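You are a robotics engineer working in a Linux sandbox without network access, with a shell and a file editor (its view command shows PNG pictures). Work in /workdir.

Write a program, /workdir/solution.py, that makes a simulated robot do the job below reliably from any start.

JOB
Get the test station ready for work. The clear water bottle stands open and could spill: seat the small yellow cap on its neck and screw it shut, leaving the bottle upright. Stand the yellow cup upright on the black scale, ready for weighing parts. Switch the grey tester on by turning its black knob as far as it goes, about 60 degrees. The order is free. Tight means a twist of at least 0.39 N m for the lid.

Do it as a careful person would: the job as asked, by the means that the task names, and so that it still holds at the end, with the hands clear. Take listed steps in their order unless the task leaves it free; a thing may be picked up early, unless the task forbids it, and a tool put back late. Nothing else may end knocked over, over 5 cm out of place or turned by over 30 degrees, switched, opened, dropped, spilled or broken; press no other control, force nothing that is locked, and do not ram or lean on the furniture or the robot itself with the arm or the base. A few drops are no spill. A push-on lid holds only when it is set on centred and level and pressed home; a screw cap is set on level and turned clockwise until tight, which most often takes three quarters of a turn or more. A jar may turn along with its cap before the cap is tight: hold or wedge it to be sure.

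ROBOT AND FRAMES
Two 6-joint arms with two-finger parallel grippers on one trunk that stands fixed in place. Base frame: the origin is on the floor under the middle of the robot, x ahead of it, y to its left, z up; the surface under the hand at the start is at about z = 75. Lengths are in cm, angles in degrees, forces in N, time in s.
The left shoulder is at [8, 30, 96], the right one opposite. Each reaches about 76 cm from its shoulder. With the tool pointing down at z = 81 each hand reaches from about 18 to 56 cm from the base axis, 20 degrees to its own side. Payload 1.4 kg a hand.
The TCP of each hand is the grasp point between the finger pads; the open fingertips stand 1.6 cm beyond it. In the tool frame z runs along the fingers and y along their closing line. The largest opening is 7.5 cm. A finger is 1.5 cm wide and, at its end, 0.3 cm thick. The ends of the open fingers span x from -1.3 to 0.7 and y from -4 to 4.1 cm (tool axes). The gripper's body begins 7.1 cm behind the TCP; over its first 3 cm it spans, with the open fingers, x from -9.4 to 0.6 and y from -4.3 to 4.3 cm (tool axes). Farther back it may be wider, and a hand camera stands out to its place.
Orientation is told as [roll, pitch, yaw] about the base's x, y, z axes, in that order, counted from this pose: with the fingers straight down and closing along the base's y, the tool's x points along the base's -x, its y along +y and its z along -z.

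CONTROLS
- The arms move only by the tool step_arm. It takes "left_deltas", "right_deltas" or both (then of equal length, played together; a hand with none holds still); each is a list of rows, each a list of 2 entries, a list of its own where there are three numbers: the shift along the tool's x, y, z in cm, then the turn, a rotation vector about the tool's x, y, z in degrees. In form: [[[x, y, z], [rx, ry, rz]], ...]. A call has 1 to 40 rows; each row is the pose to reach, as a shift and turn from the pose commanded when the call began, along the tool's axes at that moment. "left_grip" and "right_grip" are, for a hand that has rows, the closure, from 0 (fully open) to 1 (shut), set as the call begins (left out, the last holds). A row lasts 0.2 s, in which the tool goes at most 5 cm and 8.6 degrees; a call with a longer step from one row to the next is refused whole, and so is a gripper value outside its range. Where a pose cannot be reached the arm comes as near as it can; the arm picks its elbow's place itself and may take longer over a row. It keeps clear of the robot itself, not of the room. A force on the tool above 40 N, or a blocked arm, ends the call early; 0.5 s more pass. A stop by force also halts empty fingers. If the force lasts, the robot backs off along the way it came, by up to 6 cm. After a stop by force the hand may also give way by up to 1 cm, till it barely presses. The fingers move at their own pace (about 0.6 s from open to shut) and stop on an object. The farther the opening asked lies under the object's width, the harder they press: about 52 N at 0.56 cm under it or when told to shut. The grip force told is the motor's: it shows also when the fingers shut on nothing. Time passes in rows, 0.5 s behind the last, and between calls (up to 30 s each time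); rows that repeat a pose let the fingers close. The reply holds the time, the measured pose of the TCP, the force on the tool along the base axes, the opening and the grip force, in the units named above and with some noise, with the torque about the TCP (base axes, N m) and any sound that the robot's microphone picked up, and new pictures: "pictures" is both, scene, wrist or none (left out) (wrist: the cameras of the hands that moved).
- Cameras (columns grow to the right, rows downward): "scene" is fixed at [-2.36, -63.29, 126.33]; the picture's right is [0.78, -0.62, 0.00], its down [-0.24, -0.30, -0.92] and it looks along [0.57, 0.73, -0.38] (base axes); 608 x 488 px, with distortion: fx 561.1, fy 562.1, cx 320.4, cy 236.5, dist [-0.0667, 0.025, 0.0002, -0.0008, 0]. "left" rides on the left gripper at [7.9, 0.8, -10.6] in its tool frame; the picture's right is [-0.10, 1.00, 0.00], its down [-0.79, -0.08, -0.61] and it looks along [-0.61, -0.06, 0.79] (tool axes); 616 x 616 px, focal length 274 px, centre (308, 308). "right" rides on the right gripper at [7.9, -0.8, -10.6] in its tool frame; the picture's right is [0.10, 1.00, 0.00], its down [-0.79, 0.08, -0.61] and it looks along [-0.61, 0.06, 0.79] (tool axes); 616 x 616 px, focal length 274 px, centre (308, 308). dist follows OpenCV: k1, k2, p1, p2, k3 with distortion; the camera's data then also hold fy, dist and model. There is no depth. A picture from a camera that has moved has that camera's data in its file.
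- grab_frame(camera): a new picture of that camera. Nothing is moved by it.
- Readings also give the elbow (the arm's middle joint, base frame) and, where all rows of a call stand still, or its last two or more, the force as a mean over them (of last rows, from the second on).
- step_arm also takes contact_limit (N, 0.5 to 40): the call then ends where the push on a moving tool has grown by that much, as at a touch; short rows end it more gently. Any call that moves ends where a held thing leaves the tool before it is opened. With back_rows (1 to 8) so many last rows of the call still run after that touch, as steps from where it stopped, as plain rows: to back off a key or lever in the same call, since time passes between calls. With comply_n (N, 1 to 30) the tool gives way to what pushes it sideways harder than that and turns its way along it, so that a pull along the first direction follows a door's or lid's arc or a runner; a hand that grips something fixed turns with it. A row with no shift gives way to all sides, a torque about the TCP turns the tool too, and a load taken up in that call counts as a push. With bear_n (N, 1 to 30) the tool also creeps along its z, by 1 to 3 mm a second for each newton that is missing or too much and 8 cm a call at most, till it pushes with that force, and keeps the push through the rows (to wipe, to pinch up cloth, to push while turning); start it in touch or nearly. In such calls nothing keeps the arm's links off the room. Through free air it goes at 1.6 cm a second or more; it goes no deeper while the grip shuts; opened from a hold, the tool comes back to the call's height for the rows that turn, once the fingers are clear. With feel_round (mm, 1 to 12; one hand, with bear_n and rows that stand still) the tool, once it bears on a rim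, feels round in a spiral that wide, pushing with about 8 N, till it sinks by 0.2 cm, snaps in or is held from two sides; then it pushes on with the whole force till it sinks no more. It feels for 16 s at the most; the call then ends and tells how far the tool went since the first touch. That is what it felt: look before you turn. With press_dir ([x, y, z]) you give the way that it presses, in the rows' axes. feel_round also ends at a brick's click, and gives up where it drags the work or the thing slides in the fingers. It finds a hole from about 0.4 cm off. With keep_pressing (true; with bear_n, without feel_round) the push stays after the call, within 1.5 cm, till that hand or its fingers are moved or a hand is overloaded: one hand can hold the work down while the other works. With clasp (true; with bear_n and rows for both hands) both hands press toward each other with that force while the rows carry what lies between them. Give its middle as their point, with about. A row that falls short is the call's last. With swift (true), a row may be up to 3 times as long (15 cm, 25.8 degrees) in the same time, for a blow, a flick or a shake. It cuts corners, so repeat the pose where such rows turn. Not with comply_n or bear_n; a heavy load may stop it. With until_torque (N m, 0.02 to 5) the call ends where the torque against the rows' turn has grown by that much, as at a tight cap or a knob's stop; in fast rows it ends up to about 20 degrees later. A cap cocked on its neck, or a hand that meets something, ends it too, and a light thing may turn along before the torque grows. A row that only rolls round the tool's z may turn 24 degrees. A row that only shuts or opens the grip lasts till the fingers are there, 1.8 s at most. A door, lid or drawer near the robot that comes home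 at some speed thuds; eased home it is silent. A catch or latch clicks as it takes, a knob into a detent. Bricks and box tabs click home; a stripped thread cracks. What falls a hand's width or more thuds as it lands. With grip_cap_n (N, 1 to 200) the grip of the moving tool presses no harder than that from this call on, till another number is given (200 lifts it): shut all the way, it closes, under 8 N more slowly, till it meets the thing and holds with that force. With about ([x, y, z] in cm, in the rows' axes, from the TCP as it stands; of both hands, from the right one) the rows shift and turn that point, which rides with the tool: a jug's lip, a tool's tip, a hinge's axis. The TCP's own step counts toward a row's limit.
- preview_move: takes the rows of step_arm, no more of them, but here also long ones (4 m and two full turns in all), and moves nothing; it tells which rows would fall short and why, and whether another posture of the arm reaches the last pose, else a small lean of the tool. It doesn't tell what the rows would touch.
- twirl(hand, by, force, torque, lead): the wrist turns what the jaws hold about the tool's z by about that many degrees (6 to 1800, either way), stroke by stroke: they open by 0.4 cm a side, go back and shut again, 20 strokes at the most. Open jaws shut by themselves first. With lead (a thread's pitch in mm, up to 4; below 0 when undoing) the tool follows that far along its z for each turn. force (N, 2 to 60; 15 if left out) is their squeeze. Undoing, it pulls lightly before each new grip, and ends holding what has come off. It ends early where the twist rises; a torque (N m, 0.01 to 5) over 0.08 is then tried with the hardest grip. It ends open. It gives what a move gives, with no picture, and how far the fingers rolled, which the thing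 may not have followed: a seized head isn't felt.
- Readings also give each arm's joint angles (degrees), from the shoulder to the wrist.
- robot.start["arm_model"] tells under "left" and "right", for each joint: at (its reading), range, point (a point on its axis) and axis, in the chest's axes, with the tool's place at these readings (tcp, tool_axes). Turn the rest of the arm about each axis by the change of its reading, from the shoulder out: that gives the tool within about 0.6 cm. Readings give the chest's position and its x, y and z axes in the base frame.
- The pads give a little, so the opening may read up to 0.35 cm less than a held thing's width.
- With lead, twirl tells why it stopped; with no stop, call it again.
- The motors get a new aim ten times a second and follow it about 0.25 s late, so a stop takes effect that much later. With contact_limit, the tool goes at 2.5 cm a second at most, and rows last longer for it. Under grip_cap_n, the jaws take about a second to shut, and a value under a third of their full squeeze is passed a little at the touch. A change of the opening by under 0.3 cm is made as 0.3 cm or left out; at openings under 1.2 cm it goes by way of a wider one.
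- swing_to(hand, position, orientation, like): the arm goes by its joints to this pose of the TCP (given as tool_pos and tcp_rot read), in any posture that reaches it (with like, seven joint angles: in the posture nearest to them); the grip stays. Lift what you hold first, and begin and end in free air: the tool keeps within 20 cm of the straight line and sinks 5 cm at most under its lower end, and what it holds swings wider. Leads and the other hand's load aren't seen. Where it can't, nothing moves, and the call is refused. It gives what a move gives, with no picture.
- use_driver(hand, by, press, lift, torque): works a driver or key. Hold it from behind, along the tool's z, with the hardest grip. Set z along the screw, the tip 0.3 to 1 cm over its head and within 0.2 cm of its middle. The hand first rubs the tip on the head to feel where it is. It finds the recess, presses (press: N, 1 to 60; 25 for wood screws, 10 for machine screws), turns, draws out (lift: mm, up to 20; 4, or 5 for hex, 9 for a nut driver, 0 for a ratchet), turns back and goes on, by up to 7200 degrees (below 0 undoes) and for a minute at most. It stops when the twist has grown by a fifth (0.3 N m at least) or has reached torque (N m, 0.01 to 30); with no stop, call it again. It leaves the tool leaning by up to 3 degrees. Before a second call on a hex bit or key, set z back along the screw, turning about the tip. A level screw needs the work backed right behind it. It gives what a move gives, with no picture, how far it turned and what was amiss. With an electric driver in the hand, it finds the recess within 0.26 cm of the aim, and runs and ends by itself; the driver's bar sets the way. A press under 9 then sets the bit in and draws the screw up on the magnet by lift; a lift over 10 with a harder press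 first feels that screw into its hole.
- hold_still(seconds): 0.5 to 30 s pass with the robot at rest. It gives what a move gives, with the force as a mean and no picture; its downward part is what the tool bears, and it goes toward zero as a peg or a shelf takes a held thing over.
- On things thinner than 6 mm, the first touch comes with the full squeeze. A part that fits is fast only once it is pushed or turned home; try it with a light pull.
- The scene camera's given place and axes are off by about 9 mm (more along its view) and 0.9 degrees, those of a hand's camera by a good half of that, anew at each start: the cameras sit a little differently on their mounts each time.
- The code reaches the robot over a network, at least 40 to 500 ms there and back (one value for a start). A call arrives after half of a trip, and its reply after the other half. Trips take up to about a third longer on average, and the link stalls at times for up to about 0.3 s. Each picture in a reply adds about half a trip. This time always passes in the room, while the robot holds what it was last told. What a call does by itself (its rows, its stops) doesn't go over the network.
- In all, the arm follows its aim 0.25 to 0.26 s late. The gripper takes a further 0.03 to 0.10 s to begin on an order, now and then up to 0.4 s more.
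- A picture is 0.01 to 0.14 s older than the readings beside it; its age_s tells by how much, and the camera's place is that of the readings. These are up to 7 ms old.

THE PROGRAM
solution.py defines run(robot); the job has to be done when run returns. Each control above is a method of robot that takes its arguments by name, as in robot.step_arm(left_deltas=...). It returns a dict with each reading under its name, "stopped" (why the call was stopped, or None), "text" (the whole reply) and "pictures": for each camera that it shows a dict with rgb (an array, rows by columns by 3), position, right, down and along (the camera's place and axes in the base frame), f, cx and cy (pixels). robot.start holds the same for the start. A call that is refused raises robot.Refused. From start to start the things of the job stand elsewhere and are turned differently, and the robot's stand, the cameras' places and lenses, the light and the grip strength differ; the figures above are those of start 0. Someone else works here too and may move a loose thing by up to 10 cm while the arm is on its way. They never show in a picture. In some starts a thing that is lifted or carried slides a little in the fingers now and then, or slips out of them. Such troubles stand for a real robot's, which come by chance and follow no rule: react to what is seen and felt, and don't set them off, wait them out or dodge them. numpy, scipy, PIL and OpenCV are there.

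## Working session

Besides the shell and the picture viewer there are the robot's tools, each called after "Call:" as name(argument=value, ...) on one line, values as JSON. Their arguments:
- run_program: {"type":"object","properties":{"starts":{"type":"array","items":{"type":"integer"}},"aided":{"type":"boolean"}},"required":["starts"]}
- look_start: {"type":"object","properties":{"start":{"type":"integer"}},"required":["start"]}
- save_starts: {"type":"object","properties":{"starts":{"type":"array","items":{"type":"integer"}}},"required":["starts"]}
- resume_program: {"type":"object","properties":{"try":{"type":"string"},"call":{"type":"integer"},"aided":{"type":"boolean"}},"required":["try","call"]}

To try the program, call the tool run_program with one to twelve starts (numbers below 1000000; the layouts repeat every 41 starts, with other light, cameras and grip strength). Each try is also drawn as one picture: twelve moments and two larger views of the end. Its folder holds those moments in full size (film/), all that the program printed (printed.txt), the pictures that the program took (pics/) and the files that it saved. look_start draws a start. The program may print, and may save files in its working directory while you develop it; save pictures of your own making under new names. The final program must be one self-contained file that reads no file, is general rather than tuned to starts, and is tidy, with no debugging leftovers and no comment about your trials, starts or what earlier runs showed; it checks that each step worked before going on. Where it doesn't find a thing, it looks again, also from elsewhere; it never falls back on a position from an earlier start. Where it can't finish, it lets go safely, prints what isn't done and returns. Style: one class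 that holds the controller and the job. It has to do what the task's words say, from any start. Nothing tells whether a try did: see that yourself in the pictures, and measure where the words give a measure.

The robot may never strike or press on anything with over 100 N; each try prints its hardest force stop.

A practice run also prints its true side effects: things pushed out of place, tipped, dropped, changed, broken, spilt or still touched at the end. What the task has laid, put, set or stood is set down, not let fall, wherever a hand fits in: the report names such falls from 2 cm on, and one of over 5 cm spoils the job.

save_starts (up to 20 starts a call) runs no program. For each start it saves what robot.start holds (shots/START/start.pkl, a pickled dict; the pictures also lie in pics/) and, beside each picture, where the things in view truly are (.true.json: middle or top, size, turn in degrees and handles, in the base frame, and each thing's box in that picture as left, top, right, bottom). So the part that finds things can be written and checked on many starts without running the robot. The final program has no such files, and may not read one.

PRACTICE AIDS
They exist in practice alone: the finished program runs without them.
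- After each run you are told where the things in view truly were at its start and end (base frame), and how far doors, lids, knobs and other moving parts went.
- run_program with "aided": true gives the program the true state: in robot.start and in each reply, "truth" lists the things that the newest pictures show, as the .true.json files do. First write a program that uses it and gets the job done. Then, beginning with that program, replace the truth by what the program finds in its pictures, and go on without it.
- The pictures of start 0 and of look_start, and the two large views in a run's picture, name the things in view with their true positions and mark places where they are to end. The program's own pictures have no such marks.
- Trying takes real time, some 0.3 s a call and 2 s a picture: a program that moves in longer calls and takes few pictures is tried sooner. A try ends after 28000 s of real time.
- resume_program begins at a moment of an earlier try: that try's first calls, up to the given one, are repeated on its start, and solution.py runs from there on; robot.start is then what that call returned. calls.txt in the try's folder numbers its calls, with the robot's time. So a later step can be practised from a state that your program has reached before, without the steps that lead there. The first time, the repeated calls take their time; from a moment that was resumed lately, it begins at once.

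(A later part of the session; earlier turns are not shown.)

View /workdir/runs/054_start702126/film.png

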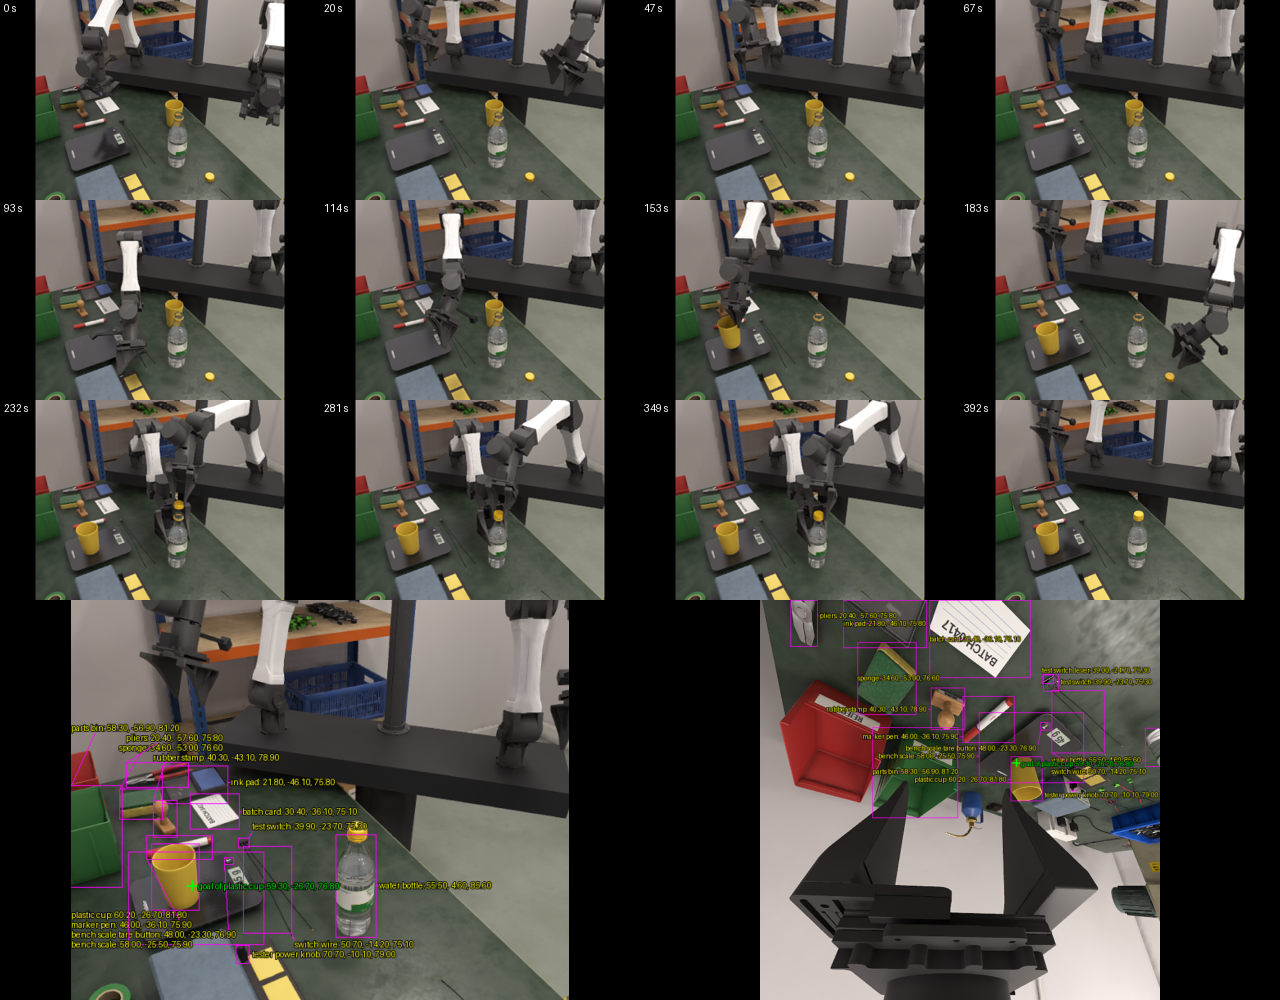

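View /workdir/runs/054_start883300/film.png

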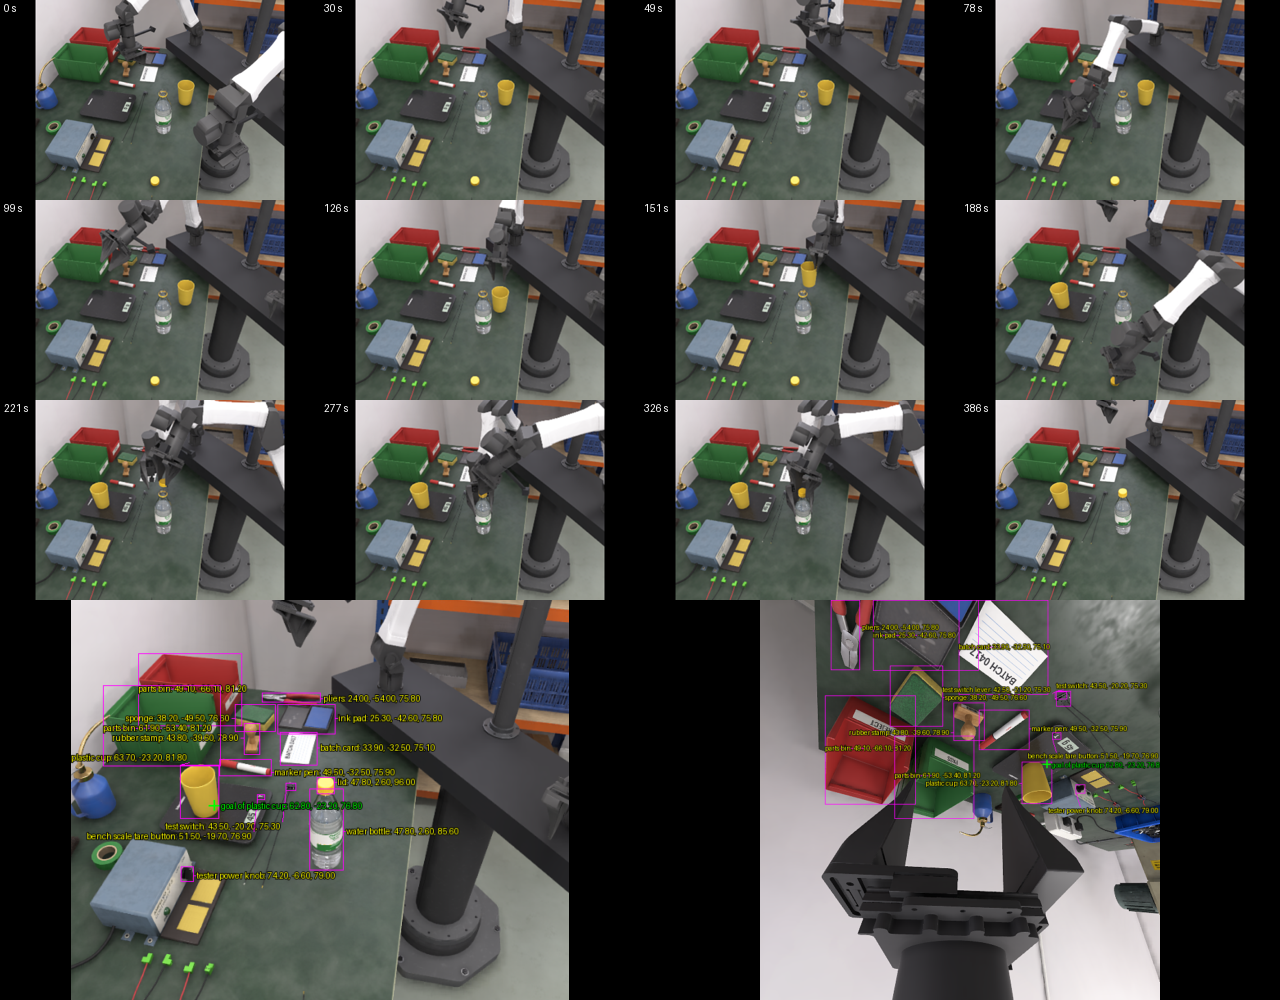

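Call:
run_program(starts=[828491,835255,933636,906437,646180])

```text
start 828491: the program ran to its end; ended at 356 s after 174 calls; force stops 0; side effects: none; picture: runs/055_start828491/film.png
truly, at the start (base frame, cm): plastic cup middle [41.6, -6.4, 80.0], turned -162.0 degrees; bench scale pan top [59.3, -26.7, 76.8], turned -135.0 degrees; tester power knob middle [70.7, -10.1, 79.0], turned to 0.0 degrees (shut 0.0, open 60.0); water bottle middle [56.4, 6.3, 85.6], turned -48.0 degrees; test switch lever middle [39.0, -24.7, 75.3], turned to -0.0 degrees (shut 0.0, open 16.0); test switch middle [39.9, -23.7, 75.3], turned -135.0 degrees; marker pen middle [46.0, -36.1, 75.9], turned -50.0 degrees; bench scale tare button middle [48.0, -23.3, 76.9], slid to -0.0 (shut 0.0, open 0.2); rubber stamp middle [40.3, -43.1, 78.9], turned -125.0 degrees; batch card middle [30.4, -36.1, 75.1], turned -131.0 degrees; bench scale middle [58.0, -25.5, 75.9], turned -135.0 degrees; switch wire middle [50.7, -14.2, 75.1]; switch wire middle [49.4, -12.9, 75.1]; sponge middle [34.6, -53.0, 76.6]; lid middle [59.4, 17.0, 75.6], turned -135.0 degrees; ink pad middle [21.8, -46.1, 75.8], turned -135.0 degrees
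truly, at the end (base frame, cm): plastic cup middle [60.4, -26.7, 81.8], turned 163.0 degrees; bench scale pan top [59.3, -26.7, 76.8], turned -135.0 degrees; tester power knob middle [70.7, -10.1, 79.0], turned to 60.0 degrees (shut 0.0, open 60.0); water bottle middle [56.4, 6.3, 85.6], turned -47.0 degrees; rubber stamp middle [40.3, -43.1, 78.9], turned -125.0 degrees; batch card middle [30.4, -36.1, 75.1], turned -131.0 degrees; ink pad middle [21.8, -46.1, 75.8], turned -135.0 degrees; sponge middle [34.6, -53.0, 76.6]; marker pen middle [46.0, -36.1, 75.9], turned -50.0 degrees; test switch lever middle [39.0, -24.7, 75.3], turned to -0.0 degrees (shut 0.0, open 16.0); test switch middle [39.9, -23.7, 75.3], turned -135.0 degrees; pliers middle [20.4, -57.6, 75.8], turned -40.0 degrees; bench scale tare button middle [48.0, -23.3, 76.9], slid to -0.0 (shut 0.0, open 0.2); bench scale middle [58.0, -25.5, 75.9], turned -135.0 degrees; lid middle [56.4, 6.3, 96.0], turned 45.0 degrees; switch wire middle [50.7, -14.2, 75.1]
truly, parts that move: tester power knob turns from 0 (shut) to 60 (open) degrees: 0 at the start, 0 to 60 on the way, 60 at the end; test switch lever turns from 0 (shut) to 16 (open) degrees: -0 at the start, -0 to -0 on the way, -0 at the end; bench scale tare button slides from 0 (shut) to 2 (open) mm: -0 at the start, -0 to -0 on the way, -0 at the end; first switch lever turns from 0 (shut) to 16 (open) degrees: -0 at the start, -0 to -0 on the way, -0 at the end
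The cap is home, with a twist of 0.70 N m.
The test station is ready.

start 835255: the program ran to its end; ended at 344 s after 171 calls; force stops 0; side effects: none; picture: runs/055_start835255/film.png
truly, at the start (base frame, cm): plastic cup middle [36.6, -16.8, 80.0], turned -119.0 degrees; bench scale pan top [62.8, -23.2, 76.8], turned -135.0 degrees; tester power knob middle [74.2, -6.6, 79.0], turned to 0.0 degrees (shut 0.0, open 60.0); water bottle middle [47.9, 10.5, 85.6], turned 111.0 degrees; rubber stamp middle [43.8, -39.6, 78.9], turned -125.0 degrees; batch card middle [33.9, -32.5, 75.1], turned -131.0 degrees; marker pen middle [49.5, -32.5, 75.9], turned -50.0 degrees; test switch lever middle [42.5, -21.2, 75.3], turned to -0.0 degrees (shut 0.0, open 16.0); test switch middle [43.5, -20.2, 75.3], turned -135.0 degrees; bench scale tare button middle [51.5, -19.7, 76.9], slid to -0.0 (shut 0.0, open 0.2); sponge middle [38.2, -49.5, 76.6]; ink pad middle [25.3, -42.6, 75.8], turned -135.0 degrees; bench scale middle [61.5, -21.9, 75.9], turned -135.0 degrees; switch wire middle [54.2, -10.7, 75.1]; switch wire middle [52.9, -9.4, 75.1]; lid middle [62.9, 20.5, 75.6], turned -135.0 degrees
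truly, at the end (base frame, cm): plastic cup middle [63.7, -23.0, 81.8], turned -139.0 degrees; bench scale pan top [62.8, -23.2, 76.8], turned -135.0 degrees; tester power knob middle [74.2, -6.6, 79.0], turned to 60.0 degrees (shut 0.0, open 60.0); water bottle middle [47.9, 10.6, 85.6], turned 110.0 degrees; ink pad middle [25.3, -42.6, 75.8], turned -135.0 degrees; batch card middle [33.9, -32.5, 75.1], turned -131.0 degrees; rubber stamp middle [43.8, -39.6, 78.9], turned -125.0 degrees; sponge middle [38.2, -49.5, 76.6]; pliers middle [24.0, -54.0, 75.8], turned -40.0 degrees; lid middle [47.9, 10.6, 96.0], turned -21.0 degrees; marker pen middle [49.5, -32.5, 75.9], turned -50.0 degrees; test switch lever middle [42.5, -21.2, 75.3], turned to -0.0 degrees (shut 0.0, open 16.0); test switch middle [43.5, -20.2, 75.3], turned -135.0 degrees; bench scale tare button middle [51.5, -19.7, 76.9], slid to -0.0 (shut 0.0, open 0.2); parts bin middle [49.1, -66.1, 81.2], turned -135.0 degrees; parts bin middle [61.9, -53.4, 81.2], turned -135.0 degrees
truly, parts that move: tester power knob turns from 0 (shut) to 60 (open) degrees: 0 at the start, 0 to 60 on the way, 60 at the end; test switch lever turns from 0 (shut) to 16 (open) degrees: -0 at the start, -0 to -0 on the way, -0 at the end; bench scale tare button slides from 0 (shut) to 2 (open) mm: -0 at the start, -0 to -0 on the way, -0 at the end
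The cap is home, with a twist of 0.69 N m.
The test station is ready.

start 933636: the program ran to its end; ended at 357 s after 175 calls; force stops 0; side effects: none; picture: runs/055_start933636/film.png
truly, at the start (base frame, cm): plastic cup middle [41.7, -12.2, 80.0], turned -65.0 degrees; bench scale pan top [62.8, -30.3, 76.8], turned -135.0 degrees; tester power knob middle [74.2, -13.7, 79.0], turned to 0.0 degrees (shut 0.0, open 60.0); water bottle middle [52.0, 7.4, 85.6], turned -146.0 degrees; test switch lever middle [42.5, -28.2, 75.3], turned to -0.0 degrees (shut 0.0, open 16.0); test switch middle [43.5, -27.3, 75.3], turned -135.0 degrees; bench scale tare button middle [51.5, -26.8, 76.9], slid to -0.0 (shut 0.0, open 0.2); batch card middle [33.9, -39.6, 75.1], turned -131.0 degrees; marker pen middle [49.5, -39.6, 75.9], turned -50.0 degrees; rubber stamp middle [43.8, -46.7, 78.9], turned -125.0 degrees; switch wire middle [52.9, -16.5, 75.1]; switch wire middle [54.2, -17.8, 75.1]; bench scale middle [61.5, -29.0, 75.9], turned -135.0 degrees; ink pad middle [25.3, -49.6, 75.8], turned -135.0 degrees; sponge middle [38.2, -56.6, 76.6]; lid middle [62.9, 13.4, 75.6], turned -135.0 degrees
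truly, at the end (base frame, cm): plastic cup middle [63.4, -30.3, 81.8], turned -96.0 degrees; bench scale pan top [62.8, -30.3, 76.8], turned -135.0 degrees; tester power knob middle [74.2, -13.7, 79.0], turned to 60.0 degrees (shut 0.0, open 60.0); water bottle middle [52.1, 7.3, 85.6], turned -146.0 degrees; batch card middle [33.9, -39.6, 75.1], turned -131.0 degrees; ink pad middle [25.3, -49.6, 75.8], turned -135.0 degrees; rubber stamp middle [43.8, -46.7, 78.9], turned -125.0 degrees; test switch lever middle [42.5, -28.2, 75.3], turned to -0.0 degrees (shut 0.0, open 16.0); test switch middle [43.5, -27.3, 75.3], turned -135.0 degrees; sponge middle [38.2, -56.6, 76.6]; marker pen middle [49.5, -39.6, 75.9], turned -50.0 degrees; bench scale tare button middle [51.5, -26.8, 76.9], slid to -0.0 (shut 0.0, open 0.2); pliers middle [24.0, -61.1, 75.8], turned -40.0 degrees; lid middle [52.1, 7.3, 96.0], turned 9.0 degrees; switch wire middle [52.9, -16.5, 75.1]; switch wire middle [54.2, -17.8, 75.1]
truly, parts that move: tester power knob turns from 0 (shut) to 60 (open) degrees: 0 at the start, 0 to 60 on the way, 60 at the end; test switch lever turns from 0 (shut) to 16 (open) degrees: -0 at the start, -0 to -0 on the way, -0 at the end; bench scale tare button slides from 0 (shut) to 2 (open) mm: -0 at the start, -0 to -0 on the way, -0 at the end; top bench pedestal drawer slides from 0 (shut) to 455 (open) mm: 0 at the start, 0 to 0 on the way, 0 at the end
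The cap is home, with a twist of 0.74 N m.
The test station is ready.

start 906437: the program ran to its end; ended at 380 s after 184 calls; force stops 0; side effects: none; picture: runs/055_start906437/film.png
truly, at the start (base frame, cm): plastic cup middle [37.8, -12.2, 80.0], turned -3.0 degrees; bench scale pan top [62.8, -23.2, 76.8], turned -135.0 degrees; tester power knob middle [74.2, -6.6, 79.0], turned to 0.0 degrees (shut 0.0, open 60.0); water bottle middle [49.3, 3.7, 85.6], turned -56.0 degrees; batch card middle [33.9, -32.5, 75.1], turned -131.0 degrees; rubber stamp middle [43.8, -39.6, 78.9], turned -125.0 degrees; test switch lever middle [42.5, -21.2, 75.3], turned to -0.0 degrees (shut 0.0, open 16.0); marker pen middle [49.5, -32.5, 75.9], turned -50.0 degrees; test switch middle [43.5, -20.2, 75.3], turned -135.0 degrees; sponge middle [38.2, -49.5, 76.6]; ink pad middle [25.3, -42.6, 75.8], turned -135.0 degrees; bench scale middle [61.5, -21.9, 75.9], turned -135.0 degrees; switch wire middle [54.2, -10.7, 75.1]; lid middle [62.9, 20.5, 75.6], turned -135.0 degrees; switch wire middle [52.9, -9.4, 75.1]; parts bin middle [61.9, -53.4, 81.2], turned -135.0 degrees
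truly, at the end (base frame, cm): plastic cup middle [63.5, -23.1, 81.8], turned -18.0 degrees; bench scale pan top [62.8, -23.2, 76.8], turned -135.0 degrees; tester power knob middle [74.2, -6.6, 79.0], turned to 60.0 degrees (shut 0.0, open 60.0); water bottle middle [49.2, 3.6, 85.6], turned -56.0 degrees; ink pad middle [25.3, -42.6, 75.8], turned -135.0 degrees; batch card middle [33.9, -32.5, 75.1], turned -131.0 degrees; rubber stamp middle [43.8, -39.6, 78.9], turned -125.0 degrees; sponge middle [38.2, -49.5, 76.6]; pliers middle [24.0, -54.0, 75.8], turned -40.0 degrees; marker pen middle [49.5, -32.5, 75.9], turned -50.0 degrees; test switch lever middle [42.5, -21.2, 75.3], turned to -0.0 degrees (shut 0.0, open 16.0); test switch middle [43.5, -20.2, 75.3], turned -135.0 degrees; bench scale tare button middle [51.5, -19.7, 76.9], slid to -0.0 (shut 0.0, open 0.2); lid middle [49.2, 3.6, 96.0], turned -26.0 degrees; parts bin middle [49.1, -66.1, 81.2], turned -135.0 degrees; parts bin middle [61.9, -53.4, 81.2], turned -135.0 degrees
truly, parts that move: tester power knob turns from 0 (shut) to 60 (open) degrees: 0 at the start, 0 to 60 on the way, 60 at the end; test switch lever turns from 0 (shut) to 16 (open) degrees: -0 at the start, -0 to -0 on the way, -0 at the end; bench scale tare button slides from 0 (shut) to 2 (open) mm: -0 at the start, -0 to -0 on the way, -0 at the end; tenth switch lever turns from 0 (shut) to 16 (open) degrees: -0 at the start, -0 to -0 on the way, -0 at the end; first switch lever turns from 0 (shut) to 16 (open) degrees: -0 at the start, -0 to -0 on the way, -0 at the end
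The cap is home, with a twist of 0.76 N m.
The test station is ready.

start 646180: the program ran to its end; ended at 368 s after 173 calls; force stops 0; side effects: none; picture: runs/055_start646180/film.png
truly, at the start (base frame, cm): plastic cup middle [40.0, 1.6, 80.0], turned 11.0 degrees; bench scale pan top [62.8, -23.2, 76.8], turned -135.0 degrees; tester power knob middle [74.2, -6.6, 79.0], turned to 0.0 degrees (shut 0.0, open 60.0); water bottle middle [52.6, 6.9, 85.6], turned 41.0 degrees; batch card middle [33.9, -32.5, 75.1], turned -131.0 degrees; rubber stamp middle [43.8, -39.6, 78.9], turned -125.0 degrees; test switch lever middle [42.5, -21.2, 75.3], turned to -0.0 degrees (shut 0.0, open 16.0); marker pen middle [49.5, -32.5, 75.9], turned -50.0 degrees; test switch middle [43.5, -20.2, 75.3], turned -135.0 degrees; bench scale tare button middle [51.5, -19.7, 76.9], slid to -0.0 (shut 0.0, open 0.2); sponge middle [38.2, -49.5, 76.6]; ink pad middle [25.3, -42.6, 75.8], turned -135.0 degrees; bench scale middle [61.5, -21.9, 75.9], turned -135.0 degrees; switch wire middle [54.2, -10.7, 75.1]; switch wire middle [52.9, -9.4, 75.1]; lid middle [62.9, 20.5, 75.6], turned -135.0 degrees
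truly, at the end (base frame, cm): plastic cup middle [63.2, -23.2, 81.8], turned -46.0 degrees; bench scale pan top [62.8, -23.2, 76.8], turned -135.0 degrees; tester power knob middle [74.2, -6.6, 79.0], turned to 60.0 degrees (shut 0.0, open 60.0); water bottle middle [52.7, 6.8, 85.6], turned 38.0 degrees; ink pad middle [25.3, -42.6, 75.8], turned -135.0 degrees; batch card middle [33.9, -32.5, 75.1], turned -131.0 degrees; rubber stamp middle [43.8, -39.6, 78.9], turned -125.0 degrees; sponge middle [38.2, -49.5, 76.6]; pliers middle [24.0, -54.0, 75.8], turned -40.0 degrees; marker pen middle [49.5, -32.5, 75.9], turned -50.0 degrees; test switch lever middle [42.5, -21.2, 75.3], turned to -0.0 degrees (shut 0.0, open 16.0); test switch middle [43.5, -20.2, 75.3], turned -135.0 degrees; bench scale tare button middle [51.5, -19.7, 76.9], slid to -0.0 (shut 0.0, open 0.2); lid middle [52.7, 6.8, 96.0], turned -19.0 degrees; parts bin middle [49.1, -66.1, 81.2], turned -135.0 degrees; parts bin middle [61.9, -53.4, 81.2], turned -135.0 degrees
truly, parts that move: tester power knob turns from 0 (shut) to 60 (open) degrees: 0 at the start, 0 to 60 on the way, 60 at the end; test switch lever turns from 0 (shut) to 16 (open) degrees: -0 at the start, -0 to -0 on the way, -0 at the end; bench scale tare button slides from 0 (shut) to 2 (open) mm: -0 at the start, -0 to -0 on the way, -0 at the end; tenth switch lever turns from 0 (shut) to 16 (open) degrees: -0 at the start, -0 to -0 on the way, -0 at the end
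The cap is home, with a twist of 0.74 N m.
The test station is ready.
```

```bash
cd /workdir && md5sum solution.py && for r in 050 051 054 055; do for d in runs/${r}_*; do cmp -s $d/solution.py solution.py || echo "differs: $d"; done; done
ls -d runs/05[0145]_* | wc -l
cat runs/05[0145]_*/printed.txt | sed 's/of [0-9.]* N m/of X N m/' | sort | uniq -c
grep -l Trouble runs/05[0145]_*/printed.txt
cat runs/05[0145]_*/printed.txt | grep -o "[0-9.]* N m" | sort -n | sed -n '1p;$p'
grep -n -i "truth\|debug\|trial\|earlier run\|start [0-9]\|TODO\|pickle\|np.load\|np.save\|\bopen(" solution.py; grep -n "^class \|^def run\|^import\|^from" solution.py; sed -n 1,14p solution.py
```

```text
d24e46f83d36028de08f8f3aca5fdc39  solution.py
41
     41 The cap is home, with a twist of X N m.
     41 The test station is ready.
      4 Trouble: the cup has been moved.
      4 Trouble: the cup is not where it was.
      1 Trouble: the fingers have missed the cup.
      1 Trouble: the neck is not where it was.
runs/050_start665476/printed.txt
runs/050_start850149/printed.txt
runs/051_start654996/printed.txt
runs/051_start763965/printed.txt
runs/051_start793408/printed.txt
runs/051_start830731/printed.txt
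runs/054_start652111/printed.txt
runs/054_start883300/printed.txt
0.65 N m
1.06 N m
2:import contextlib
3:import itertools
5:import cv2
6:import numpy as np
7:from scipy.ndimage import map_coordinates
8:from scipy.sparse.csgraph import dijkstra
9:from scipy.spatial.transform import Rotation
653:class Job:
1588:def run(robot):
"""Caps the water bottle, stands the cup on the scale and switches the tester on."""
import contextlib
import itertools

import cv2
import numpy as np
from scipy.ndimage import map_coordinates
from scipy.sparse.csgraph import dijkstra
from scipy.spatial.transform import Rotation

# Lengths are in cm, angles in degrees, forces in N.
SIDE = {"left": 1, "right": -1}
OTHER = {"left": "right", "right": "left"}
TABLE = 75.0
```

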